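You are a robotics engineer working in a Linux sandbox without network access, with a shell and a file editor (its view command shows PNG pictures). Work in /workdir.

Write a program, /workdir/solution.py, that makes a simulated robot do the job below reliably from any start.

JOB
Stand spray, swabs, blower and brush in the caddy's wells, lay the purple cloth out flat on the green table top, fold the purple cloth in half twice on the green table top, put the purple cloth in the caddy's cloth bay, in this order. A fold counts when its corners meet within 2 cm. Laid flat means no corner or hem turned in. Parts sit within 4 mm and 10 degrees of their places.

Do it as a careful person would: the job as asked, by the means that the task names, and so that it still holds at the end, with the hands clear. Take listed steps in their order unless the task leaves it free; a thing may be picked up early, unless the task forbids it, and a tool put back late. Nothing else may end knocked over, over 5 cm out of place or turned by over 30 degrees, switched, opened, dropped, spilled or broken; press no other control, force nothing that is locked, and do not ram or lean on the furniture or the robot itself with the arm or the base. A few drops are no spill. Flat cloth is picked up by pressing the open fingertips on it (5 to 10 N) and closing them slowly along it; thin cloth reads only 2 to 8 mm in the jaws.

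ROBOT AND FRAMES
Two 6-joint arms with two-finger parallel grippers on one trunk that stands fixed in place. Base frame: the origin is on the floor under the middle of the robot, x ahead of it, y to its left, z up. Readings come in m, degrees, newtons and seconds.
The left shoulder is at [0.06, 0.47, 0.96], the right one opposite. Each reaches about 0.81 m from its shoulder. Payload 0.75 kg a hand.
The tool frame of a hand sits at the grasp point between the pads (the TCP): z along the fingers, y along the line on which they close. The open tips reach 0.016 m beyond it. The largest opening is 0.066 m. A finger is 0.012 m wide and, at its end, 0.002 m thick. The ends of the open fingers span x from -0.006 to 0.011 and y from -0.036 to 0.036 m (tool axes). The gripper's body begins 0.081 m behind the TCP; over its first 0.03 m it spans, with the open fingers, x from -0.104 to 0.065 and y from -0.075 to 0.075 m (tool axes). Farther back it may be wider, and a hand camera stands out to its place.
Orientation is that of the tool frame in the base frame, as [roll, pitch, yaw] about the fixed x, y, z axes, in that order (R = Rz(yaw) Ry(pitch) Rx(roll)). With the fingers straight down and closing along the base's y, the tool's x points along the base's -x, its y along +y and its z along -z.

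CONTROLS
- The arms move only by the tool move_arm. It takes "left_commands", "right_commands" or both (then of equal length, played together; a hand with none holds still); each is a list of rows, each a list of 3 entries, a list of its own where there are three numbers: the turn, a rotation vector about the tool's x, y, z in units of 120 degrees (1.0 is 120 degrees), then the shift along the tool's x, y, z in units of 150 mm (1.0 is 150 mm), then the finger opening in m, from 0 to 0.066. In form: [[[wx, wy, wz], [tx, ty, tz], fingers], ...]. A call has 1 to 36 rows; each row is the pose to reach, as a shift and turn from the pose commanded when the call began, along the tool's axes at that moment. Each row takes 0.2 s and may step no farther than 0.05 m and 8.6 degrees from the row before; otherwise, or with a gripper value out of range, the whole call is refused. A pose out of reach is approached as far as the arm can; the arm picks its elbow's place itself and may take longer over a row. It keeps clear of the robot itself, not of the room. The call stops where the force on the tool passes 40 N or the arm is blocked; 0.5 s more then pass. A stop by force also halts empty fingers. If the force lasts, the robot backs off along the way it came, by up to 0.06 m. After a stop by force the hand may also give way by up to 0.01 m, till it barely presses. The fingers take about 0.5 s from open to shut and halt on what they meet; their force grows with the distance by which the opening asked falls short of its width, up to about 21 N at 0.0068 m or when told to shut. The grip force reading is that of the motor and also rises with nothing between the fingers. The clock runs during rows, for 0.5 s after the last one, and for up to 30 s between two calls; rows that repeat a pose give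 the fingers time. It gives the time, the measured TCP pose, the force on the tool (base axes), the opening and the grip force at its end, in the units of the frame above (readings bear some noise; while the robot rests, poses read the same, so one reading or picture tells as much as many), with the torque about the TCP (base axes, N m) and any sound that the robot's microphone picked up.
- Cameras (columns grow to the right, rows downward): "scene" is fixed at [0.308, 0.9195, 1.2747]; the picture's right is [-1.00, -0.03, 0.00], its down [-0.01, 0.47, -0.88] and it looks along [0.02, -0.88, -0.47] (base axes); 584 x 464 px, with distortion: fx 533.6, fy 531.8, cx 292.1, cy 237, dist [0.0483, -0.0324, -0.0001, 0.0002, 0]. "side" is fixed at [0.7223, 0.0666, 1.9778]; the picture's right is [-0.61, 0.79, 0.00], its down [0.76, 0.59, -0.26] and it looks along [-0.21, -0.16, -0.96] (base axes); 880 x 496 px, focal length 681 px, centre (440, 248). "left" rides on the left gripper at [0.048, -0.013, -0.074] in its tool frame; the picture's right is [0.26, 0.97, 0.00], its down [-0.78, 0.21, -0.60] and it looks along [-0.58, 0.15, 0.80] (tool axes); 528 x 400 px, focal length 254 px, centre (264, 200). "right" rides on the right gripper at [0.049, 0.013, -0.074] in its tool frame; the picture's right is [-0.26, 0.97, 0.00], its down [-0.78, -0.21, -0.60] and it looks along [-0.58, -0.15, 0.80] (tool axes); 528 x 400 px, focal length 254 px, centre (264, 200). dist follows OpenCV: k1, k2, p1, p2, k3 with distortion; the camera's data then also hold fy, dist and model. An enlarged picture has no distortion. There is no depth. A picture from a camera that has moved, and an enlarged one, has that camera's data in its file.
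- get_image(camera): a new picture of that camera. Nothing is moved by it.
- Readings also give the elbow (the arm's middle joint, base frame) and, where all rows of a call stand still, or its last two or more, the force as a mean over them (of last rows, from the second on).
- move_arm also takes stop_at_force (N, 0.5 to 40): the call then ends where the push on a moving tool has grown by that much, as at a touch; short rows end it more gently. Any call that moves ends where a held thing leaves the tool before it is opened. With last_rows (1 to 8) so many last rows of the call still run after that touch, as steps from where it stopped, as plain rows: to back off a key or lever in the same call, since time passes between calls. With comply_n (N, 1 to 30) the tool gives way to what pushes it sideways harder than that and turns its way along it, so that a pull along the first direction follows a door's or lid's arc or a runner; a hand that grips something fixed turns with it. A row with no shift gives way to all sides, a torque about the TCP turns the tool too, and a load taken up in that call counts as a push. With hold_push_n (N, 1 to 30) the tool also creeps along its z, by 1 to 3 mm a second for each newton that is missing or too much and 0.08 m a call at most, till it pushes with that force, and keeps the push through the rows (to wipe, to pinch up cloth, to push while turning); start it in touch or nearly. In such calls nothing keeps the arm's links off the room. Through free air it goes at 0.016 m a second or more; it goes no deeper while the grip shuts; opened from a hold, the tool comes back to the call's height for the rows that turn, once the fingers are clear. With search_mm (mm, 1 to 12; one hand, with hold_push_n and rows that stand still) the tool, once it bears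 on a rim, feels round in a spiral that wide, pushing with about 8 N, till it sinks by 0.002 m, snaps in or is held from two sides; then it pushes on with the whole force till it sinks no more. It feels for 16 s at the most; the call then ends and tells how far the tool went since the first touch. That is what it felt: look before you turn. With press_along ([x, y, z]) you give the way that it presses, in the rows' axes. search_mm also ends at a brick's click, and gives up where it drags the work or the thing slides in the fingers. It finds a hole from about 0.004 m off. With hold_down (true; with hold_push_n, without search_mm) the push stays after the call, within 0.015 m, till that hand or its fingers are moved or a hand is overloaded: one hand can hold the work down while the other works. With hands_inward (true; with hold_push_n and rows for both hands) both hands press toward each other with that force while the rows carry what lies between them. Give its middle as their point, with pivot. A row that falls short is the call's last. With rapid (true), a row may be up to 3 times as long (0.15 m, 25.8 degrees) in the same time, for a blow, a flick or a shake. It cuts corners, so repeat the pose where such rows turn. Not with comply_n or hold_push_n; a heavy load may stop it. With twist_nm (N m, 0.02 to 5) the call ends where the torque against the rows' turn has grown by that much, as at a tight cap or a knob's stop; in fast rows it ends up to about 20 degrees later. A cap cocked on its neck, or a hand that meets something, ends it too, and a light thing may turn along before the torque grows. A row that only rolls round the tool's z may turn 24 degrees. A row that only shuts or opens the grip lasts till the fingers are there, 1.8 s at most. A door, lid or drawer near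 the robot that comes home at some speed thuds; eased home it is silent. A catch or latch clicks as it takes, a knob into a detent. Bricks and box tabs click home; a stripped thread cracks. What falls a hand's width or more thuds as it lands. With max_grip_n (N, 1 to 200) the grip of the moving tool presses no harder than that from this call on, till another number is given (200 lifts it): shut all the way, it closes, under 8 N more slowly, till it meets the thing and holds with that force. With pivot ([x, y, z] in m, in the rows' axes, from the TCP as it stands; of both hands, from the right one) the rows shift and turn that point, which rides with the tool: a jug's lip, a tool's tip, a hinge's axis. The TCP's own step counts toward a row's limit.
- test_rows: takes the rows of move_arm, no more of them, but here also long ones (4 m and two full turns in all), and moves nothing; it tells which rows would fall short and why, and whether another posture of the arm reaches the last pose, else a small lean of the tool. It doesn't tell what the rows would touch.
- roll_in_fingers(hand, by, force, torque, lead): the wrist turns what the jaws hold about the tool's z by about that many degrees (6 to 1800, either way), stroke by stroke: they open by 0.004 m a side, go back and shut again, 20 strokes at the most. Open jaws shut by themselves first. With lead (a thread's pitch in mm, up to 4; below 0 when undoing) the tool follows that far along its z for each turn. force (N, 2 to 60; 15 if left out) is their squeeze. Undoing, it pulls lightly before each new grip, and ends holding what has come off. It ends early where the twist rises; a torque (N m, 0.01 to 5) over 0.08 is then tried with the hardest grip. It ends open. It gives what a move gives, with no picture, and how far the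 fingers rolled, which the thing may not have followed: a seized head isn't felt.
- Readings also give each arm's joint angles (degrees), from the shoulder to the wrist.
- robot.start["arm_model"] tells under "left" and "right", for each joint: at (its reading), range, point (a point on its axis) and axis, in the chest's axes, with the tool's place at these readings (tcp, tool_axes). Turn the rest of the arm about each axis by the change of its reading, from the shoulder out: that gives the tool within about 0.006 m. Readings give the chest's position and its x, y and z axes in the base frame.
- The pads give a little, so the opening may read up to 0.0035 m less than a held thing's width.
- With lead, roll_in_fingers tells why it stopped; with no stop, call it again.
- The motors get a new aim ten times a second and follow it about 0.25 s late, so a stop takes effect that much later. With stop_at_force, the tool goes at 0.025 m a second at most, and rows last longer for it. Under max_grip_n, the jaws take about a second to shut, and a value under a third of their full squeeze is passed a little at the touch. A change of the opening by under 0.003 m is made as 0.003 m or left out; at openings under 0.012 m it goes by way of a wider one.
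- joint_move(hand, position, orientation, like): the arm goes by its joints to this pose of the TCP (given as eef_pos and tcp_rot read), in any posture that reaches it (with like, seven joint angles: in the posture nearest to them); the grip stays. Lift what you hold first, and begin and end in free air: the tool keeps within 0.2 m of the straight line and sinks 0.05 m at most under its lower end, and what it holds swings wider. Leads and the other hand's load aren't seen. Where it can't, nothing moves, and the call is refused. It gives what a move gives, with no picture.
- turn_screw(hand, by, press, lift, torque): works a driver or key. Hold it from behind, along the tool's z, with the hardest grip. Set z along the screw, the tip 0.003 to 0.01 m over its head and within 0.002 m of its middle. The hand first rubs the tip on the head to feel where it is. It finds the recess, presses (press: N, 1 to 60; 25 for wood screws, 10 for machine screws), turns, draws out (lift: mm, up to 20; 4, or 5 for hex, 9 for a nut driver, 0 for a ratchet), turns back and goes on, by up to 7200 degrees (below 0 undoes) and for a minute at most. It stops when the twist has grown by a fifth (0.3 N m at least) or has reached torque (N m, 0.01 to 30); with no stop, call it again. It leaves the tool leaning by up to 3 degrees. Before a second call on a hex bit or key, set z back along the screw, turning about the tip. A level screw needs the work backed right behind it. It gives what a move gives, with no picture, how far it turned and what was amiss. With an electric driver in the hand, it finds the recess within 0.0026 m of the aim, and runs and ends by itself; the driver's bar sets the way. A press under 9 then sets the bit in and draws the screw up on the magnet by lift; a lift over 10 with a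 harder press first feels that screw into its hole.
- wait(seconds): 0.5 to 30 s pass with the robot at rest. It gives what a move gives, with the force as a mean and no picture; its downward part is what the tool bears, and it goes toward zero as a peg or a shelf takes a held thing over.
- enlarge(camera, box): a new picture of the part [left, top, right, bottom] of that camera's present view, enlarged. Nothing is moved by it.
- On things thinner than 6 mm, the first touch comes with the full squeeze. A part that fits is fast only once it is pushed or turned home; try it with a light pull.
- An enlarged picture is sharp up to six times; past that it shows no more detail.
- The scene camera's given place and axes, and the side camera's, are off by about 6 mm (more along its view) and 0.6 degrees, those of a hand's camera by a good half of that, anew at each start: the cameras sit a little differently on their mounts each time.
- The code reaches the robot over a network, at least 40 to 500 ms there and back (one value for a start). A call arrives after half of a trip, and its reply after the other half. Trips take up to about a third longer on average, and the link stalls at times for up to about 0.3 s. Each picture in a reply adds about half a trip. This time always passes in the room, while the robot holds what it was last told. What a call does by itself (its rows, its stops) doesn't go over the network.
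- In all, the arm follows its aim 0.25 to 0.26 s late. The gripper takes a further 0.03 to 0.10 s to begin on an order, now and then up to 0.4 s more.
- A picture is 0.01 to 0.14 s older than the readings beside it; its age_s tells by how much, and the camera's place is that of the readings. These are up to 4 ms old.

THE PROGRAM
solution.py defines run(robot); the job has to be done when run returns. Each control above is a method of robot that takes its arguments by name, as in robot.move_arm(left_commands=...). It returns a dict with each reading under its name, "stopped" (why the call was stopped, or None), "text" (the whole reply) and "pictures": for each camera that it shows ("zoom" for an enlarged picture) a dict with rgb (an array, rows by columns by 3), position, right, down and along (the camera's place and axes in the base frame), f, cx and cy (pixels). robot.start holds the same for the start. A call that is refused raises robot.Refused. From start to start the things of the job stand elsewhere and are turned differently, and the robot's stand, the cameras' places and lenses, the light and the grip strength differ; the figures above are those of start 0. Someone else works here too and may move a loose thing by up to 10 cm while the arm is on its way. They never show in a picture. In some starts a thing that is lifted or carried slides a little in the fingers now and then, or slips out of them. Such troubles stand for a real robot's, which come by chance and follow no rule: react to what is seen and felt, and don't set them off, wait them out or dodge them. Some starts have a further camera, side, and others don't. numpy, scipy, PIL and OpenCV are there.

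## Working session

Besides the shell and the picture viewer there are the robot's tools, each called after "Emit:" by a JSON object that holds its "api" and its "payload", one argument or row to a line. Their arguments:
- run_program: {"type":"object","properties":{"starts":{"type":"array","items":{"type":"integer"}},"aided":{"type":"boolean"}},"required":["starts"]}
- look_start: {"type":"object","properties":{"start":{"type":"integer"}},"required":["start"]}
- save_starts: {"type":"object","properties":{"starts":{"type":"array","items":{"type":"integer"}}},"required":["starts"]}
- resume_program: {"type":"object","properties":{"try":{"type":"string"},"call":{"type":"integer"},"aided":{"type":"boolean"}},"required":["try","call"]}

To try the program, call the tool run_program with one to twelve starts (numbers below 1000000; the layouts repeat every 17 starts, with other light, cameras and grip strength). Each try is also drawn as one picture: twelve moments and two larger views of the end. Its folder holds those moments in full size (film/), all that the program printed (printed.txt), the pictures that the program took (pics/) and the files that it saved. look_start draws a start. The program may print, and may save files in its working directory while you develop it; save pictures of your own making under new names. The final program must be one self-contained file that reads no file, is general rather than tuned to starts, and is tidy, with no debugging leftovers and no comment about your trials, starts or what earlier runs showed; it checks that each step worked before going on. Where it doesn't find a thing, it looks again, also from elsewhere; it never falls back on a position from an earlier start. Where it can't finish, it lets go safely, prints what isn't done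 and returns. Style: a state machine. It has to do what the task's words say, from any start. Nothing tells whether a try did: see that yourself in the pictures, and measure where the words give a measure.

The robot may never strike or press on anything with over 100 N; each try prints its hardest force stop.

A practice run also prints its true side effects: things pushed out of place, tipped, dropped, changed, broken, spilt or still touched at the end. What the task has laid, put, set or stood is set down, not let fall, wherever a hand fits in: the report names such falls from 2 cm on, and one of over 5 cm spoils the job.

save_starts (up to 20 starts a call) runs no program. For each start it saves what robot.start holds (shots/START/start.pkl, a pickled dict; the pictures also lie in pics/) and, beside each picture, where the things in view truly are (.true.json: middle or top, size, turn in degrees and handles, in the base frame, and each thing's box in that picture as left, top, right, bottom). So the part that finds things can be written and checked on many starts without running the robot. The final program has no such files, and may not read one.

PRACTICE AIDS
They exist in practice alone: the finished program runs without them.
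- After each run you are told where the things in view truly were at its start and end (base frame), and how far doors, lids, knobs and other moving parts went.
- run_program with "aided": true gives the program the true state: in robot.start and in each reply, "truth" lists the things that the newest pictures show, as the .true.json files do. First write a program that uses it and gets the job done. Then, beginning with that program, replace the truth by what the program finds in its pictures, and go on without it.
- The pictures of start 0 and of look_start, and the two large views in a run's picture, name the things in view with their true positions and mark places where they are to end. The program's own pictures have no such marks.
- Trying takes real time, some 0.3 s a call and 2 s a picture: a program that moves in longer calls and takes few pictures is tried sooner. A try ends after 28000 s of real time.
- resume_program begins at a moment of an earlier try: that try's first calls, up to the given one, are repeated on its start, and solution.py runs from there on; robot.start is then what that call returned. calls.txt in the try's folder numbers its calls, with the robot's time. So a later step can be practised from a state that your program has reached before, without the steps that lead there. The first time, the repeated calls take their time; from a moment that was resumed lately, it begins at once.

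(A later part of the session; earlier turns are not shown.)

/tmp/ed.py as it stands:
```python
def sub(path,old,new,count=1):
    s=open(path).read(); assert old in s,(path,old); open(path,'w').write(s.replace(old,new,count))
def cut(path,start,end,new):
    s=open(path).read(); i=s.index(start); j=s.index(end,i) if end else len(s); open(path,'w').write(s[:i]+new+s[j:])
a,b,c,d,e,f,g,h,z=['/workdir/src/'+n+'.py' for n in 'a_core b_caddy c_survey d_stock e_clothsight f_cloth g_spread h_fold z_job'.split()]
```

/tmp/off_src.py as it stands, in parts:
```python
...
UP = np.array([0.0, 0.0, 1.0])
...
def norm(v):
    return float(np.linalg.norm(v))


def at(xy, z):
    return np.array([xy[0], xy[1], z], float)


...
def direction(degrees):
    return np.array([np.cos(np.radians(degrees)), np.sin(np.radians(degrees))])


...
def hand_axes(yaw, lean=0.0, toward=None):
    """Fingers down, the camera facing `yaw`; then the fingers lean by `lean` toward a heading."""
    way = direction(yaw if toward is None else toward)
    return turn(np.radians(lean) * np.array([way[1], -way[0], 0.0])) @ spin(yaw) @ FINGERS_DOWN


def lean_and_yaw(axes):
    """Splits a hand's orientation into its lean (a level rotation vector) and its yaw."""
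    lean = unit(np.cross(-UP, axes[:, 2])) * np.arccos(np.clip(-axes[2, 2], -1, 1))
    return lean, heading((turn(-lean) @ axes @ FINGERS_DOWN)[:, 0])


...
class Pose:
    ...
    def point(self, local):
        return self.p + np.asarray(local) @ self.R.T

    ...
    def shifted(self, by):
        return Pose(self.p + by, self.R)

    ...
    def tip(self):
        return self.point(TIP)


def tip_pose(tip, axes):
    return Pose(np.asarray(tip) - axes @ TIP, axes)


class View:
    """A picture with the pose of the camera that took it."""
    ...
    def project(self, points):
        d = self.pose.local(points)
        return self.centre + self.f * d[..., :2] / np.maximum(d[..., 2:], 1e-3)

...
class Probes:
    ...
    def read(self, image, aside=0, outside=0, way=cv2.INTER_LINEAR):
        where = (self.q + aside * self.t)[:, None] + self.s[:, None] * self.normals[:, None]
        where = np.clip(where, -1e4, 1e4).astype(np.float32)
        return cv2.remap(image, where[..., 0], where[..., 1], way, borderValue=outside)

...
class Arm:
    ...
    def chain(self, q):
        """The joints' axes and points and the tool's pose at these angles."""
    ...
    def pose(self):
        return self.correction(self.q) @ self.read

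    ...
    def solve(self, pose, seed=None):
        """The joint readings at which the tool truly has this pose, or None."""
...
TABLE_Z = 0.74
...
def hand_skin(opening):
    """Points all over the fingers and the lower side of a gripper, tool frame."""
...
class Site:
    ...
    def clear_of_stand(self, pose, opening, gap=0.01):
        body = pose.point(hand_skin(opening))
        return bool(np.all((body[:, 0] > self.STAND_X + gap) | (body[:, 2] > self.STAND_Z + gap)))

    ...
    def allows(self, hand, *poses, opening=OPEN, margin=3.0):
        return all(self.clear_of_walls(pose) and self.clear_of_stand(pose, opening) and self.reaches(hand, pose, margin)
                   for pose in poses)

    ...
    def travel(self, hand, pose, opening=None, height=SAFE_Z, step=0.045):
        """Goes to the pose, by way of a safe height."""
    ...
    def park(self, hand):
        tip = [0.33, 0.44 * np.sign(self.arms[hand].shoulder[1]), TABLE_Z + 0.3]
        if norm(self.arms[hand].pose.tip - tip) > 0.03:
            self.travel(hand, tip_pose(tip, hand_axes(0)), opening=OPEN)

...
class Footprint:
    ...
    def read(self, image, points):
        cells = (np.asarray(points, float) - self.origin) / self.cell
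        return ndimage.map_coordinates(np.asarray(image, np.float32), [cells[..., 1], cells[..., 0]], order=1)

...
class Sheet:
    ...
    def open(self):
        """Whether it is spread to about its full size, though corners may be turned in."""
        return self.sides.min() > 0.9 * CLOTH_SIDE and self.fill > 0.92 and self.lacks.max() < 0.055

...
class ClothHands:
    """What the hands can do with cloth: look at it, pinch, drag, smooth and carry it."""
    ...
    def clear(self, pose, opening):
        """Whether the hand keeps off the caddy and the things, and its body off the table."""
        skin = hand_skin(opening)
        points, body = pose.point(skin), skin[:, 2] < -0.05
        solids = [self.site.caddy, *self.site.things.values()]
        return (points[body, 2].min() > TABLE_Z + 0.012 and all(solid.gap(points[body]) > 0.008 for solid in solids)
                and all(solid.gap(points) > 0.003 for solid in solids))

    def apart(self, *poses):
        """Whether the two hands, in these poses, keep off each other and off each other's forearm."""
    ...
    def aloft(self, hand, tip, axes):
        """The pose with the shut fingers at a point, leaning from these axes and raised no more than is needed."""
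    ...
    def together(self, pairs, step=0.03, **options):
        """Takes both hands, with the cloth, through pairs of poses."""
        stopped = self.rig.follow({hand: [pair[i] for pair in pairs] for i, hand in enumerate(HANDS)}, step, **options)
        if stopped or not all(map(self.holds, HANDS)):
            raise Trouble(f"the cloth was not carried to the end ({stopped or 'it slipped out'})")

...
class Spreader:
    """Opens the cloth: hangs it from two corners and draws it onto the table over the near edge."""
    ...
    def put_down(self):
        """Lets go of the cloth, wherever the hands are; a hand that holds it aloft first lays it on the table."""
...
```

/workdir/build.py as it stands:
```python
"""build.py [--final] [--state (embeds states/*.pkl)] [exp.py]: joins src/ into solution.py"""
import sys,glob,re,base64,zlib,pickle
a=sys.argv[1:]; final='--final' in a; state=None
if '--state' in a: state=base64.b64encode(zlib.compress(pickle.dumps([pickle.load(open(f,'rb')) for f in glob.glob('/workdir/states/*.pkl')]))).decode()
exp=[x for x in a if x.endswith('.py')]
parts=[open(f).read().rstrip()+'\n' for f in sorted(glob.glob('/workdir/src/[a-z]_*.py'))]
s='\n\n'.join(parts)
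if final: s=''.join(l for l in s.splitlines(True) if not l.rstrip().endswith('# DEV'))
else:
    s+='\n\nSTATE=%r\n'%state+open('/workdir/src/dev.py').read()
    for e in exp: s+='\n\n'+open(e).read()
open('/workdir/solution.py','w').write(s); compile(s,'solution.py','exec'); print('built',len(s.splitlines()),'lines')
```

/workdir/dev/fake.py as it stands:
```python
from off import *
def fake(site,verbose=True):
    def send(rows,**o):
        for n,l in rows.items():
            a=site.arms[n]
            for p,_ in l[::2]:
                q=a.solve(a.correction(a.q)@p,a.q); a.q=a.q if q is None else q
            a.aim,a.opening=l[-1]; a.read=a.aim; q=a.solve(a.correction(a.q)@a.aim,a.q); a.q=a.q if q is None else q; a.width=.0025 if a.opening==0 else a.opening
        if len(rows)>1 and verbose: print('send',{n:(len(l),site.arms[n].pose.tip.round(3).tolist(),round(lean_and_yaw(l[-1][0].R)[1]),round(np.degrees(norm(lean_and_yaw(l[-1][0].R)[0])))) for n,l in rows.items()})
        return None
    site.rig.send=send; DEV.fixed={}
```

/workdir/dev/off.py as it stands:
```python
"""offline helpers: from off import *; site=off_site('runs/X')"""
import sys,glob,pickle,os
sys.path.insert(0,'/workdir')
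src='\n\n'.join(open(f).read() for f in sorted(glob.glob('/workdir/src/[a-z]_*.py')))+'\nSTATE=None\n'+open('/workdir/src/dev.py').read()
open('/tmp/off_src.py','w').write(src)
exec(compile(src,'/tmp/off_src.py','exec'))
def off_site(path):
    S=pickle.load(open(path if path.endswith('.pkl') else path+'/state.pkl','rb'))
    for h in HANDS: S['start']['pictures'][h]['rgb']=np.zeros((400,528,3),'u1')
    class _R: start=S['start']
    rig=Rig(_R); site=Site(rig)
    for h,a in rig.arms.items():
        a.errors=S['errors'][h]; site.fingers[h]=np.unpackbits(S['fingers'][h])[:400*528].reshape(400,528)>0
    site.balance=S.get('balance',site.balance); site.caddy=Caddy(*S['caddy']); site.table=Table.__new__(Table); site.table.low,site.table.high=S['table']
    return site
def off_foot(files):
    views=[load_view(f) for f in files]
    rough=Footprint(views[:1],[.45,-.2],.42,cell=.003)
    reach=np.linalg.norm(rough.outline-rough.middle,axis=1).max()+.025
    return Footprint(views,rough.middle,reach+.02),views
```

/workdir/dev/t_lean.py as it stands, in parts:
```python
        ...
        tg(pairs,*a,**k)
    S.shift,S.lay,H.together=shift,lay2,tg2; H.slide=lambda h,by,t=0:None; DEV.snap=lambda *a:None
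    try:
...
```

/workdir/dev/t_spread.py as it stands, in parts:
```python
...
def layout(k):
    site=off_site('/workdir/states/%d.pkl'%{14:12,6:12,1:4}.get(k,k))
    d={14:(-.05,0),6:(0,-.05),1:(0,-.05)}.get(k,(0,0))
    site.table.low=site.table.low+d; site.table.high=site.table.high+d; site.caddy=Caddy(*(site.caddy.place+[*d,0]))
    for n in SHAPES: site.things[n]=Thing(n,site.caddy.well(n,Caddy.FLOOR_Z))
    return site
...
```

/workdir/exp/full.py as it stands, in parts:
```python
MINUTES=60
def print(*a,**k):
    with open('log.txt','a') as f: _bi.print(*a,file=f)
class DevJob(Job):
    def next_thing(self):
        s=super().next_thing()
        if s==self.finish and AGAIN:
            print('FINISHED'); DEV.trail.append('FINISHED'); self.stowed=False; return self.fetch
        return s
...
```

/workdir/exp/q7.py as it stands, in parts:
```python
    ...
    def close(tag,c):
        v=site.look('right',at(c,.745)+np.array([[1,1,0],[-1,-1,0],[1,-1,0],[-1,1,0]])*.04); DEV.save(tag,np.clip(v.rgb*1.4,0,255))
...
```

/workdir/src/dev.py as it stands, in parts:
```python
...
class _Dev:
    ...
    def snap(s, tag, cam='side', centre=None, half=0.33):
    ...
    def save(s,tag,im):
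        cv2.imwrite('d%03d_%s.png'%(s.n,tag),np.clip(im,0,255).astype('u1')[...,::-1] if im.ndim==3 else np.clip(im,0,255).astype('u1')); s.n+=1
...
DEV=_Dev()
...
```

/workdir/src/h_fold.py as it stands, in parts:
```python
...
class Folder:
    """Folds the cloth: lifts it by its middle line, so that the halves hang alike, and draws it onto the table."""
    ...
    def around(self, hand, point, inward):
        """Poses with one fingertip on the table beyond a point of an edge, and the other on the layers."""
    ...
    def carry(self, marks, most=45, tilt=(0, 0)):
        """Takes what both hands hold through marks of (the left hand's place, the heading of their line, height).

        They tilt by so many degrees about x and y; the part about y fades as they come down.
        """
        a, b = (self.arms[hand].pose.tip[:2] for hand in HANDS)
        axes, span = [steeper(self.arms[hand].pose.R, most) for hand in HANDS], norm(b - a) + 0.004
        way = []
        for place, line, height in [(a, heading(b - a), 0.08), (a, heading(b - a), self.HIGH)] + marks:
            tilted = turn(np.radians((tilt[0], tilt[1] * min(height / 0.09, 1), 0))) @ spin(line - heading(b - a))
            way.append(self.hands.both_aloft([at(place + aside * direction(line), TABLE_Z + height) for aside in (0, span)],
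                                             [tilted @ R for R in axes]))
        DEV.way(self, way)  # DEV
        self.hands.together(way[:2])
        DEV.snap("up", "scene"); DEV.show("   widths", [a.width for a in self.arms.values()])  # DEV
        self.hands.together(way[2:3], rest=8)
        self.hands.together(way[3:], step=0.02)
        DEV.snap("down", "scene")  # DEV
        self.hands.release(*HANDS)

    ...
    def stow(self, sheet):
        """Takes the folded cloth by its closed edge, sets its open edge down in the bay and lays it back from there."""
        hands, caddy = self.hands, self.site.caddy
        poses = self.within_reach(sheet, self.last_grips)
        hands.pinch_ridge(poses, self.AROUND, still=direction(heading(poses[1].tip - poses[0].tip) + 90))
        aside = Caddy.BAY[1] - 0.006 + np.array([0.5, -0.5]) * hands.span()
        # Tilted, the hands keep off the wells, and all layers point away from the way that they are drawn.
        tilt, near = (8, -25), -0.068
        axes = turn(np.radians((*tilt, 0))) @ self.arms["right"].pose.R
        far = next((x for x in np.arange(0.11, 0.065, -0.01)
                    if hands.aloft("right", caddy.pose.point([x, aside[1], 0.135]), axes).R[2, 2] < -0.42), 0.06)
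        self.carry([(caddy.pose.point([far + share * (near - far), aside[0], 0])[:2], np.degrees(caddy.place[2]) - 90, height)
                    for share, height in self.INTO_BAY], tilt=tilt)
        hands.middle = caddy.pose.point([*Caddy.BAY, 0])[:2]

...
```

```bash
cd /workdir; cat > /tmp/t3.py <<'E'
import sys; sys.argv=['x','0']; sys.path.insert(0,'/workdir/dev')
exec(open('/workdir/dev/t_fold.py').read())
site=layout(4); fake(site,False); H=ClothHands(site); S=Spreader(H); F=Folder(S)
for hand,pt in (('left',np.array([.335,-.039])),('right',np.array([.338,-.149]))):
    for c,p in F.around(hand,pt,direction(0)): print(hand,round(c,2),round(lean_and_yaw(p.R)[1]),p.R[:,2].round(2))
place=np.array([.347,-.149])
for lean in H.LEANS:
    R=hand_axes(-90,lean); pose=tip_pose(at(place,TABLE_Z+.005),R); q=site.arms['right'].solve(pose)
    print(lean,H.clear(pose,.05),site.clear_of_stand(pose,.05),site.allows('right',pose.shifted(-.013*UP),opening=.05,margin=1.5),site.allows('right',pose.shifted(.04*UP),opening=.05,margin=1.5),np.degrees(q).round())
print(np.degrees(site.arms['right'].limits).round().tolist())
E
python /tmp/t3.py
```

```text
left 0.37 -90 [ 0.08  0.   -1.  ]
left 0.07 -90 [ 0.08 -0.17 -0.98]
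left 0.02 -91 [ 0.08 -0.34 -0.94]
left 0.17 -91 [ 0.07 -0.5  -0.86]
right 1.46 90 [ 0.08  0.   -1.  ]
right 0.75 90 [ 0.08  0.17 -0.98]
right 2.41 90 [ 0.08 -0.17 -0.98]
right 0.29 91 [ 0.08  0.34 -0.94]
right 3.57 89 [ 0.08 -0.34 -0.94]
right 4.86 89 [ 0.07 -0.5  -0.86]
right 5.53 89 [ 0.07 -0.57 -0.82]
right 1.65 -90 [ 0.08  0.   -1.  ]
right 2.61 -90 [ 0.08 -0.17 -0.98]
right 0.94 -90 [ 0.08  0.17 -0.98]
right 3.76 -91 [ 0.08 -0.34 -0.94]
right 5.05 -91 [ 0.07 -0.5  -0.86]
right 5.99 -92 [ 0.06 -0.6  -0.8 ]
right 6.79 -92 [ 0.06 -0.68 -0.73]
0 True True True True [ 45.  34. 101.   4.  47. 139.]
10 True True True True [ 49.  38.  94.  -3.  59. 147.]
-10 True True True True [ 42.  31. 108.  17.  37. 126.]
20 True True True True [ 51.  44.  85.  -9.  71. 152.]
-20 True True True True [ 38.  30. 114.  39.  30. 101.]
30 True True True True [ 54.  50.  75. -12.  83. 154.]
-30 True True False True [ 34.  30. 119.  69.  29.  69.]
37 True True True True [ 55.  55.  68. -15.  92. 155.]
-35 True True False True [ 32.  31. 121.  83.  32.  54.]
43 True True True True [ 56.  60.  61. -17. 100. 154.]
[[-175.0, 175.0], [-104.0, 70.0], [2.0, 178.0], [-175.0, 175.0], [-105.0, 126.0], [-175.0, 175.0]]
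```

```bash
cd /workdir; cat >> /tmp/t3.py <<'E'
print()
L=list(F.around('left',np.array([.342,-.039]),direction(0))); Rr=list(F.around('right',np.array([.346,-.149]),direction(0)))
for (c1,a),(c2,b) in sorted(itertools.product(L,Rr),key=lambda p:p[0][0]+p[1][0])[:12]:
    skins=[p.point(hand_skin(H.GAP)) for p in (a,b)]; sep=((skins[1]@H.WAYS.T).min(0)-(skins[0]@H.WAYS.T).max(0)).max()
    ds=[]
    for arm,pose,skin in zip(H.arms.values(),(a,b),skins[::-1]):
        j=arm.chain(arm.solve(pose))[1]; ds.append(np.linalg.norm(np.linspace(j[2],j[4],12)[:,None]-skin,axis=2).min().round(3))
    print(round(c1+c2,2),[(round(lean_and_yaw(p.R)[1]),p.R[1,2].round(2)) for p in (a,b)],sep.round(3),ds,H.apart(a,b),H.apart(a,b.shifted(.04*UP)))
E
python /tmp/t3.py | tail -12; grep -h -A4 "^stow" runs/093_start{18,31}/log.txt | grep ridge | cut -c1-250
```

```text
0.3 [(-91, np.float64(-0.34)), (91, np.float64(0.34))] -0.052 [np.float64(0.092), np.float64(0.114)] False False
0.36 [(-90, np.float64(-0.17)), (91, np.float64(0.34))] -0.085 [np.float64(0.059), np.float64(0.085)] False False
0.46 [(-91, np.float64(-0.5)), (91, np.float64(0.34))] -0.017 [np.float64(0.126), np.float64(0.149)] False False
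0.49 [(-91, np.float64(-0.34)), (-89, np.float64(0.34))] -0.003 [np.float64(0.173), np.float64(0.12)] False False
0.55 [(-90, np.float64(-0.17)), (-89, np.float64(0.34))] -0.01 [np.float64(0.153), np.float64(0.09)] False False
0.65 [(-91, np.float64(-0.5)), (-89, np.float64(0.34))] 0.032 [np.float64(0.194), np.float64(0.155)] True True
0.66 [(-90, np.float64(0.0)), (91, np.float64(0.34))] -0.108 [np.float64(0.03), np.float64(0.071)] False False
0.76 [(-91, np.float64(-0.34)), (90, np.float64(0.17))] -0.085 [np.float64(0.065), np.float64(0.079)] False False
0.82 [(-90, np.float64(-0.17)), (90, np.float64(0.17))] -0.107 [np.float64(0.043), np.float64(0.057)] False False
0.85 [(-90, np.float64(0.0)), (-89, np.float64(0.34))] -0.035 [np.float64(0.132), np.float64(0.074)] False False
0.92 [(-91, np.float64(-0.5)), (90, np.float64(0.17))] -0.05 [np.float64(0.094), np.float64(0.113)] False False
0.95 [(-91, np.float64(-0.34)), (-90, np.float64(0.17))] -0.02 [np.float64(0.164), np.float64(0.085)] False False
   ridge (array([ 0.8, -3.3,  5.9]), 'yaw -90 lean 30 slope 0.063', array([-2.3,  3.9,  7.9])) (array([-2.9, -0.1,  4.1]), 'yaw -89 lean 11 slope 0.042', array([-3.8, -4.6,  6. ]))
   ridge (array([1. , 0.4, 5.3]), 'yaw -89 lean 30 slope 0.040', array([-1.8,  3.2,  7.4])) (array([-1. ,  0.4,  2.8]), 'yaw -87 lean 11 slope 0.025', array([-4.3, -4.4,  8.3]))
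```

```bash
cd /workdir; python - <<'E'
exec(open('/tmp/ed.py').read())
cut(h,"        far = next(","        self.carry([(caddy",'''        far = next((x for x in (0.11, 0.1, 0.09, 0.08)
                    if hands.aloft("right", caddy.pose.point([x, aside[1], 0.135]), axes).R[2, 2] < -0.6), 0.07)
''')
E
cd runs; for d in 093_start*; do echo $d; grep "^     sheet\|^fold\|^stow\|^smooth\|^spread" $d/log.txt | awk '/sheet/{s=$0; if(p)print "      ->",s; p=0; next} /^fold|^stow/{print $1,s; p=1}' | sed 's/raised.*pairs/pairs/' | cut -c1-170; done
```

```text
093_start17
fold      sheet [304, 314, 310, 308] fill 1.01 lacks [4, 3, 7, 2] pairs [303, 305, 307, 313, 429, 439]
      ->      sheet [157, 315, 154, 317] fill 1.01 lacks [5, -1, -2, 5] pairs [6, 14, 308, 310, 313, 315]
fold      sheet [157, 315, 154, 317] fill 1.01 lacks [5, -1, -2, 5] pairs [6, 14, 308, 310, 313, 315]
      ->      sheet [198, 188, 154, 213] fill 0.90 lacks [13, 21, 1, 17] pairs [44, 128, 146, 154, 157, 192]
093_start18
fold      sheet [308, 317, 308, 309] fill 1.01 lacks [3, 2, 5, 2] pairs [304, 307, 310, 314, 435, 438]
      ->      sheet [154, 320, 156, 312] fill 1.01 lacks [5, 0, 2, 5] pairs [6, 12, 305, 308, 310, 312]
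fold      sheet [154, 320, 156, 312] fill 1.01 lacks [5, 0, 2, 5] pairs [6, 12, 305, 308, 310, 312]
      ->      sheet [154, 158, 159, 155] fill 1.01 lacks [6, -3, 4, 2] pairs [2, 16, 16, 17, 20, 21]
stow      sheet [154, 158, 159, 155] fill 1.01 lacks [6, -3, 4, 2] pairs [2, 16, 16, 17, 20, 21]
      ->      sheet [182, 154, 150, 155] fill 1.00 lacks [8, 3, 3, 2] pairs [10, 13, 16, 36, 41, 51]
093_start19
fold      sheet [308, 312, 302, 314] fill 1.01 lacks [5, 1, 2, 5] pairs [297, 309, 310, 316, 432, 440]
093_start20
093_start21
fold      sheet [308, 302, 316, 313] fill 1.01 lacks [4, 0, 6, 4] pairs [301, 303, 312, 315, 432, 439]
      ->      sheet [319, 157, 317, 151] fill 1.01 lacks [-1, 1, 7, 1] pairs [8, 8, 304, 310, 311, 317]
fold      sheet [319, 157, 317, 151] fill 1.01 lacks [-1, 1, 7, 1] pairs [8, 8, 304, 310, 311, 317]
      ->      sheet [175, 164, 153, 200] fill 1.04 lacks [9, 9, 2, -2] pairs [21, 96, 108, 116, 144, 155]
fold      sheet [309, 315, 308, 307] fill 1.01 lacks [3, 2, 1, 5] pairs [304, 305, 309, 316, 434, 438]
      ->      sheet [159, 320, 159, 315] fill 1.00 lacks [4, 4, 9, 2] pairs [21, 24, 308, 310, 311, 311]
fold      sheet [159, 320, 159, 315] fill 1.00 lacks [4, 4, 9, 2] pairs [21, 24, 308, 310, 311, 311]
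093_start22
fold      sheet [318, 307, 308, 299] fill 1.00 lacks [5, 3, 6, 4] pairs [296, 301, 309, 314, 429, 434]
      ->      sheet [138, 322, 173, 308] fill 1.00 lacks [1, -1, 0, 5] pairs [5, 38, 301, 305, 305, 309]
093_start23
fold      sheet [312, 306, 307, 312] fill 1.00 lacks [3, 4, 4, 6] pairs [303, 303, 304, 308, 428, 433]
      ->      sheet [156, 315, 154, 312] fill 1.00 lacks [5, 0, 0, 5] pairs [9, 9, 307, 307, 309, 310]
fold      sheet [156, 315, 154, 312] fill 1.00 lacks [5, 0, 0, 5] pairs [9, 9, 307, 307, 309, 310]
      ->      sheet [169, 168, 158, 145] fill 0.99 lacks [6, 15, 8, 0] pairs [21, 51, 64, 70, 114, 121]
093_start25
093_start27
fold      sheet [313, 311, 308, 309] fill 1.00 lacks [7, 1, 3, 7] pairs [303, 304, 308, 311, 431, 435]
      ->      sheet [152, 320, 155, 321] fill 1.01 lacks [6, 2, 2, 4] pairs [12, 15, 298, 309, 311, 321]
fold      sheet [152, 320, 155, 321] fill 1.01 lacks [6, 2, 2, 4] pairs [12, 15, 298, 309, 311, 321]
      ->      sheet [182, 173, 161, 156] fill 0.96 lacks [16, 22, 1, 4] pairs [40, 52, 59, 91, 99, 137]
093_start29
093_start30
fold      sheet [311, 309, 297, 309] fill 1.00 lacks [4, 2, 4, 5] pairs [279, 308, 311, 312, 423, 433]
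      ->      sheet [155, 315, 152, 306] fill 1.01 lacks [2, 0, 1, 4] pairs [11, 17, 291, 294, 308, 310]
fold      sheet [155, 315, 152, 306] fill 1.01 lacks [2, 0, 1, 4] pairs [11, 17, 291, 294, 308, 310]
      ->      sheet [185, 157, 158, 173] fill 0.95 lacks [20, 13, 2, 1] pairs [50, 53, 73, 75, 113, 124]
fold      sheet [307, 307, 304, 310] fill 1.00 lacks [2, 4, 3, 2] pairs [292, 307, 309, 311, 425, 437]
093_start31
fold      sheet [306, 310, 306, 310] fill 1.01 lacks [0, 6, 3, 4] pairs [304, 305, 306, 307, 428, 436]
      ->      sheet [154, 318, 154, 312] fill 1.01 lacks [3, -2, 0, 2] pairs [6, 17, 307, 308, 311, 312]
fold      sheet [154, 318, 154, 312] fill 1.01 lacks [3, -2, 0, 2] pairs [6, 17, 307, 308, 311, 312]
      ->      sheet [158, 145, 153, 156] fill 1.00 lacks [3, 2, 4, 6] pairs [9, 10, 13, 13, 16, 23]
stow      sheet [158, 145, 153, 156] fill 1.00 lacks [3, 2, 4, 6] pairs [9, 10, 13, 13, 16, 23]
      ->      sheet [155, 158, 153, 146] fill 1.01 lacks [3, 5, 5, 3] pairs [9, 26, 30, 37, 40, 45]
```

```bash
cd /workdir/runs; for s in 17 18 21 23 27 30 31; do echo $s; awk '/^fold|^stow/{p=1; print $1} /scan d/{if(p)print "   ",$0; p=0} /^   pressed|^       (pressed|gathered|shut)/{print}' 093_start$s/log.txt | grep -v "^   pressed" | cut -c1-170; done
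```

```text
17
fold
       pressed [-156  152 -158  155] w [0.0378, 0.038]
       gathered [-143  144 -143  143] w [0.0144, 0.0146]
       shut [-143  143 -142  144] w [0.0016, 0.0016]
       scan d021 area 0.51  open 0.5 [[677, -137, 6], [368, -164, 1], [364, -169, 1], [676, -150, 1]]
fold
       pressed [-160 -155  153  154] w [0.0376, 0.0378]
       gathered [-149 -156  140  146] w [0.0152, 0.0148]
       shut [-146 -157  142  150] w [0.0016, 0.0016]
       scan d025 area 0.32  open 0.32 [[609, -14, 7], [482, -29, 1], [515, -182, 1], [551, -157, 1]]
18
fold
       pressed [-157  156 -158  149] w [0.0381, 0.0381]
       gathered [-145  143 -148  140] w [0.015, 0.015]
       shut [-143  143 -144  139] w [0.0018, 0.0018]
       scan d023 area 0.51  open 0.5 [[615, -204, 1], [617, -193, 4], [305, -211, 1], [310, -214, 1]]
fold
       pressed [-161 -156  148  152] w [0.0381, 0.0378]
       gathered [-150 -147  135  139] w [0.0133, 0.014]
       shut [-142 -139  141  144] w [0.0018, 0.0021]
       scan d027 area 0.26  open 0.26 [[487, -203, 1], [497, -185, 7], [489, -202, 1], [482, -188, 0]]
stow
       pressed [136 142 144 151] w [0.05, 0.0508]
       gathered [117 125 124 135] w [0.0171, 0.0171]
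       shut [123 131 130 140] w [0.0021, 0.0035]
       scan d031 area 0.27  open 0.26 [[580, 0, 6], [581, 36, 8], [575, -15, 5], [570, -3, 5]]
21
fold
       pressed [-156  148 -161  153] w [0.0379, 0.0379]
       gathered [-148  140 -150  140] w [0.0144, 0.0144]
       shut [-142  141 -144  142] w [0.0017, 0.0019]
       scan d017 area 0.51  open 0.5 [[317, -148, 1], [323, -153, 2], [634, -153, 1], [627, -150, 1]]
fold
       pressed [-161 -155  148  154] w [0.0379, 0.0379]
       gathered [-153 -143  142  144] w [0.0127, 0.0134]
       shut [-154 -140  147  146] w [0.0017, 0.0017]
       scan d021 area 0.32  open 0.31 [[443, -56, 1], [480, -144, 3], [492, -161, 1], [542, -14, 1]]
fold
       pressed [-165  151 -156  147] w [0.0379, 0.0379]
       gathered [-154  138 -146  136] w [0.013, 0.0134]
       shut [-145  139 -140  140] w [0.0019, 0.0017]
       scan d041 area 0.52  open 0.51 [[624, -134, 1], [625, -154, 6], [314, -163, 1], [316, -139, 1]]
fold
       pressed [-166 -163  145  145] w [0.0379, 0.0374]
       gathered [-154 -158  137  134] w [0.0139, 0.013]
23
fold
       pressed [-154  153 -146  158] w [0.0377, 0.0376]
       gathered [-143  143 -134  147] w [0.0155, 0.0136]
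       shut [-143  140 -133  141] w [0.0017, 0.0019]
       scan d024 area 0.51  open 0.5 [[278, -216, 1], [584, -194, 1], [584, -187, 7], [275, -207, 1]]
fold
       pressed [-154 -151  155  156] w [0.0381, 0.0381]
       gathered [-146 -142  142  144] w [0.0129, 0.0138]
       shut [-147 -141  144  147] w [0.0019, 0.0017]
       scan d028 area 0.26  open 0.26 [[463, -200, 2], [481, -189, 2], [456, -130, 1], [443, -82, 1]]
27
fold
       pressed [-155  155 -148  156] w [0.038, 0.0377]
       gathered [-144  145 -137  149] w [0.0135, 0.0138]
       shut [-144  143 -130  147] w [0.0018, 0.0018]
       scan d030 area 0.52  open 0.5 [[308, -171, 1], [617, -150, 1], [607, -157, 1], [296, -164, 2]]
fold
       pressed [-160 -147  151  161] w [0.0375, 0.0375]
       gathered [-152 -135  145  152] w [0.0138, 0.0138]
       shut [-151 -131  149  153] w [0.0018, 0.0018]
       scan d034 area 0.28  open 0.27 [[469, -160, 10], [460, -122, 1], [460, -70, 1], [412, -36, 4]]
30
fold
       pressed [-157  154 -156  155] w [0.0378, 0.0375]
       gathered [-147  146 -144  145] w [0.013, 0.0151]
       shut [-144  143 -145  142] w [0.0016, 0.0016]
       scan d015 area 0.50  open 0.49 [[668, -133, 1], [359, -161, 1], [376, -164, 2], [666, -143, 4]]
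fold
       pressed [-160 -142  148  151] w [0.0375, 0.0378]
       gathered [-149 -132  136  141] w [0.014, 0.0138]
       shut [-150 -127  140  145] w [0.0022, 0.0016]
       scan d019 area 0.28  open 0.28 [[529, -75, 1], [513, -28, 1], [496, -139, 15], [546, -148, 1]]
fold
       pressed [-153  138 -160  151] w [0.0378, 0.0375]
       gathered [-142  131 -150  141] w [0.0146, 0.0149]
       shut [-144  126 -148  141] w [0.0019, 0.0016]
31
fold
       pressed [-160  147 -156  149] w [0.0378, 0.0378]
       gathered [-148  136 -146  142] w [0.0143, 0.0139]
       shut [-144  138 -143  142] w [0.0019, 0.0019]
       scan d023 area 0.51  open 0.49 [[275, -174, 19], [581, -167, 1], [585, -162, 1], [273, -173, 2]]
fold
       pressed [-160 -158  149  153] w [0.0381, 0.0378]
       gathered [-147 -146  136  140] w [0.0152, 0.0161]
       shut [-142 -140  134  139] w [0.0019, 0.0019]
       scan d027 area 0.24  open 0.24 [[461, -150, 1], [474, -148, 1], [483, -146, 1], [473, -138, 1]]
stow
       pressed [125 135 137 146] w [0.0496, 0.0499]
       gathered [107 118 121 130] w [0.0155, 0.0164]
       shut [109 119 113 119] w [0.0037, 0.0031]
       scan d031 area 0.24  open 0.24 [[437, 49, 5], [466, 43, 10], [474, 43, 6], [443, 74, 4]]
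```

```bash
cd /workdir; cat > /tmp/e2.py <<'E'
exec(open('/tmp/ed.py').read())
sub(h,"""        DEV.snap("up", "scene"); DEV.show""","""        DEV.close(self, "up"); DEV.show""")
sub(h,"""        self.hands.together(way[3:], step=0.02)
        DEV.snap("down", "scene")  # DEV
""","""        DEV.mid(self, way)  # DEV
        self.hands.together(way[3:], step=0.02)
        DEV.close(self, "down")  # DEV
""")
open('/workdir/src/dev.py','a').write('''
def _close(F,tag):
    p=DEV.fixed.get('scene'); v=View(dict(p,rgb=np.zeros((1,1,3),'u1'))); H,W=p['shape']
    c=np.mean([a.pose.tip[:2] for a in F.arms.values()],0)
    q=v.project(np.array([[c[0]+a,c[1]+b,z] for a in(-.1,.17) for b in(-.08,.08) for z in(.74,.94)]))
    lo=np.clip(q.min(0),0,[W,H]); hi=np.clip(q.max(0),0,[W,H])
    r=DEV.robot.enlarge(camera='scene',box=[int(lo[0]),int(lo[1]),int(hi[0]),int(hi[1])]); DEV.save(tag,cv2.resize(r['pictures']['zoom']['rgb'],(556,440)))
    t=[t for t in r.get('truth',[]) if t['name']=='purple cloth']
    if t: print('  close',DEV.n-1,tag,((DEV.mine(F.site,t[0]['own_corners'])-F.arms['right'].pose.tip)*1e3).round().astype(int).tolist())
def _mid(F,way):
    if not hasattr(DEV,'deadline') or abs(way[-1][0].tip[1]-way[-1][1].tip[1])<.08: return
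    DEV.close(F,'far'); n=2 if len(way)>7 else 1
    for k in range(2):
        F.hands.together(way[3:3+n],step=.02); del way[3:3+n]; DEV.close(F,'mid'); n=1
DEV.close=_close; DEV.mid=_mid
''')
sub('/workdir/exp/full.py',"class DevJob(Job):\n","class DevJob(Job):\n    slack=.004\n")
sub('/workdir/exp/full.py',"MINUTES=60","MINUTES=58")
E
python /tmp/e2.py; grep -n "snap" dev/fake.py; sed -i 's/DEV.snap=lambda/DEV.close=lambda *a:None; DEV.snap=lambda/' dev/fake.py; python build.py exp/full.py; python dev/t_fold.py 123 0 4 14 2>&1 | grep -v "level\|ridge\|widths" | cut -c1-140 | grep -c . ; python dev/t_fold.py 123 0 4 14 2>&1 | grep -i "trouble\|HIT\|FAR\|CLASH\|Error\|===\|cpu"; python dev/t_spread.py "(0,20)" 0 8 14 2>&1 | tail -30 | cut -c1-150
```

```text
built 3063 lines
28
==== layout 0 [ 0.328 -0.648] [ 0.5544  0.1884 -0.0004]
TypeError: 'NoneType' object is not iterable
   slide right [-0.0376  0.0469] -15.0 [ 0.435 -0.28   0.747] yaw 30
   pair q0.99 q0.99 True
   pinch left [ 0.382 -0.113] yaw 95 lean 30 0.0025
   pinch right [ 0.63  -0.101] yaw 65 lean 37 0.0025
   laid False short 0.192 t 0
   un right [ 0.46  -0.317  0.752] yaw -30 lean 20
   un left [ 0.46  -0.096  0.752] yaw -24 lean 43
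   slide right [0.192 0.   ] 0 [ 0.453 -0.205  0.749] yaw 15
cpu 2.3
==== layout 14 0 [ 0.178 -0.648] [0.4035 0.1904 0.0035]
   pair q1.00 q1.00 True
   pinch left [ 0.245 -0.033] yaw 60 lean 30 0.0025
   pinch right [ 0.493 -0.022] yaw 90 lean 20 0.0025
   laid False short 0.012 t 0
   un right [ 0.505 -0.271  0.752] yaw -0 lean 20
   un left [ 0.505 -0.05   0.752] yaw -42 lean 30
   slide right [0.012 0.   ] 0 [ 0.498 -0.193  0.747] yaw 0
cpu 0.8
==== layout 14 20 [ 0.178 -0.648] [0.4035 0.1904 0.0035]
   pair q1.00 q1.00 False
   shift [0.03 0.01 0.  ]
   slide right [0.03 0.01] 0.0 [ 0.495 -0.182  0.747] yaw 30
   pair q1.00 q1.00 True
   pinch left [ 0.279 -0.111] yaw -70 lean 10 0.0025
   pinch right [ 0.513 -0.032] yaw 95 lean 30 0.0025
   laid False short 0.024 t 0
   un right [ 0.493 -0.271  0.752] yaw -15 lean 20
   un left [ 0.493 -0.05   0.752] yaw 156 lean 30
   slide right [0.024 0.   ] 0 [ 0.486 -0.16   0.749] yaw 50
cpu 1.8
```

```bash
cd /workdir; python dev/t_fold.py 123 0 2>&1 | tail -12 | cut -c1-200; grep -n "DEV" dev/fake.py
```

```text
  File "/tmp/off_src.py", line 2619, in fold_once
    self.carry([(a + share * (start - a), line * (1 - share), self.HIGH) for share in (0.25, 0.5, 0.75, 1)]
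    ~~~~~~~~~~^^^^^^^^^^^^^^^^^^^^^^^^^^^^^^^^^^^^^^^^^^^^^^^^^^^^^^^^^^^^^^^^^^^^^^^^^^^^^^^^^^^^^^^^^^^^^
               + [(goal - (0, left), 0, height) for left, height in self.DESCENT], most=10)
               ^^^^^^^^^^^^^^^^^^^^^^^^^^^^^^^^^^^^^^^^^^^^^^^^^^^^^^^^^^^^^^^^^^^^^^^^^^^^
  File "/tmp/off_src.py", line 2603, in carry
    DEV.close(self, "up"); DEV.show("   widths", [a.width for a in self.arms.values()])  # DEV
    ~~~~~~~~~^^^^^^^^^^^^
  File "/tmp/off_src.py", line 3017, in _close
    p=DEV.fixed.get('scene'); v=View(dict(p,rgb=np.zeros((1,1,3),'u1'))); H,W=p['shape']
                                     ~~~~^^^^^^^^^^^^^^^^^^^^^^^^^^^^^^
TypeError: 'NoneType' object is not iterable
11:    site.rig.send=send; DEV.fixed={}
```

```bash
cd /workdir; python - <<'E'
exec(open('/tmp/ed.py').read())
sub('/workdir/src/dev.py',"    p=DEV.fixed.get('scene'); v=View(dict(p,rgb=np.zeros((1,1,3),'u1'))); H,W=p['shape']\n    c=np.mean","    p=DEV.fixed.get('scene')\n    if p is None: return\n    v=View(dict(p,rgb=np.zeros((1,1,3),'u1'))); H,W=p['shape']\n    c=np.mean")
E
python build.py exp/full.py; python dev/t_fold.py 123 0 4 8 12 14 2>&1 | grep -i "trouble\|HIT\|FAR\|CLASH\|Error\|===\|cpu"
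cat > /tmp/t4.py <<'E'
import sys; sys.argv=['x','0']; sys.path.insert(0,'/workdir/dev')
exec(open('/workdir/dev/t_fold.py').read())
for k in (0,8,4,14):
  for hand,yaw in (('left',95),('left',-70),('right',65),('right',-30)):
    site=layout(k); fake(site,False); H=ClothHands(site); S=Spreader(H); arm=site.arms[hand]
    site.park('left'); site.park('right'); site.travel(hand,H.aloft(hand,at((S.edge+.07,S.lane-.03),TABLE_Z+.1),hand_axes(yaw)),opening=0.)
    mv=site.move; out=[]
    def move(h,*p,**o):
        if h==hand and len(p)>3: out.extend('%s l%.0f%s'%((x.tip*1e3-[0,0,740]).round().astype(int),np.degrees(norm(lean_and_yaw(x.R)[0])),'' if site.allows(h,x,opening=0.,margin=1.4) else 'FAR') for x in p)
        mv(h,*p,**o)
    site.move=move; S.put_down(); print(k,hand,yaw,*out,np.degrees(arm.q).round())
E
python /tmp/t4.py
```

```text
built 3065 lines
==== layout 0 [ 0.328 -0.648] [ 0.5544  0.1884 -0.0004]
cpu 2.6
==== layout 4 [ 0.276 -0.644] [0.4899 0.2002 0.0329]
cpu 2.3
==== layout 8 [ 0.32  -0.704] [0.5479 0.1485 0.0417]
cpu 2.8
==== layout 12 [ 0.228 -0.648] [0.4535 0.1904 0.0035]
cpu 2.6
==== layout 14 [ 0.178 -0.648] [0.4035 0.1904 0.0035]
cpu 2.5
0 left 95 [405 -58 340] l34 [415 -58 340] l36 [469 -58 120] l24 [505 -58  25] l28 [50. 62. 31.  0. 61.  3.]
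0 left -70 [405 -58 340] l34 [415 -58 340] l36 [469 -58 120] l24 [505 -58  25] l28 [50. 62. 31.  0. 61.  3.]
0 right 65 [405 -58 340] l12 [ 415 -178  340] l0 [ 499 -178  120] l0 [ 555 -178   25] l0 [31. 55. 40. -1. 86.  0.]
0 right -30 [405 -58 340] l12 [ 415 -178  340] l0 [ 499 -178  120] l0 [ 555 -178   25] l0 [31. 55. 40. -1. 86.  0.]
8 left 95 [ 397 -102  340] l42 [ 407 -102  340] l44 [ 431 -102  120] l28 [ 446 -102   25] l28 [54. 62. 31.  4. 61.  1.]
8 left -70 [ 397 -102  340] l42 [ 407 -102  340] l44 [ 431 -102  120] l28 [ 446 -102   25] l28 [54. 62. 31.  4. 61.  1.]
8 right 65 [ 397 -102  340] l4 [ 407 -222  340] l0 [ 491 -222  120] l0 [ 547 -222   25] l0 [27. 46. 57. -1. 77.  0.]
8 right -30 [ 397 -102  340] l4 [ 407 -222  340] l0 [ 491 -222  120] l0 [ 547 -222   25] l0 [27. 46. 57. -1. 77.  0.]
4 left 95 [353 -49 340] l24 [363 -49 340] l28 [447 -49 120] l16 [503 -49  25] l28 [51. 58. 38. -2. 55.  0.]
4 left -70 [353 -49 340] l28 [363 -49 340] l28 [447 -49 120] l16 [503 -49  25] l28 [51. 58. 38. -2. 55.  0.]
4 right 65 [353 -50 340] l8 [ 363 -169  340] l0 [ 447 -169  120] l0 [ 503 -169   25] l0 [32. 43. 62.  4. 78.  1.]
4 right -30 [353 -50 340] l4 [ 363 -169  340] l0 [ 447 -169  120] l0 [ 503 -169   25] l0 [32. 43. 62.  4. 78.  1.]
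14 left 95 [257 -56 340] l16 [267 -56 340] l20 [351 -56 120] l4 [407 -56  25] l12 [57. 60. 31. -2. 78.  0.]
14 left -70 [257 -56 340] l20 [267 -56 340] l20 [351 -56 120] l4 [407 -56  25] l12 [57. 60. 31. -2. 78.  0.]
14 right 65 [257 -56 340] l0 [ 267 -176  340] l0 [ 351 -176  120] l0 [ 407 -176   25] l0 [40. 28. 90. -0. 62. -2.]
14 right -30 [257 -56 340] l0 [ 267 -176  340] l0 [ 351 -176  120] l0 [ 407 -176   25] l0 [40. 28. 90. -0. 62. -2.]
```

```bash
cd /workdir; python build.py exp/full.py; python -c "exec(open('solution.py').read())"
```

```text
built 3065 lines
```

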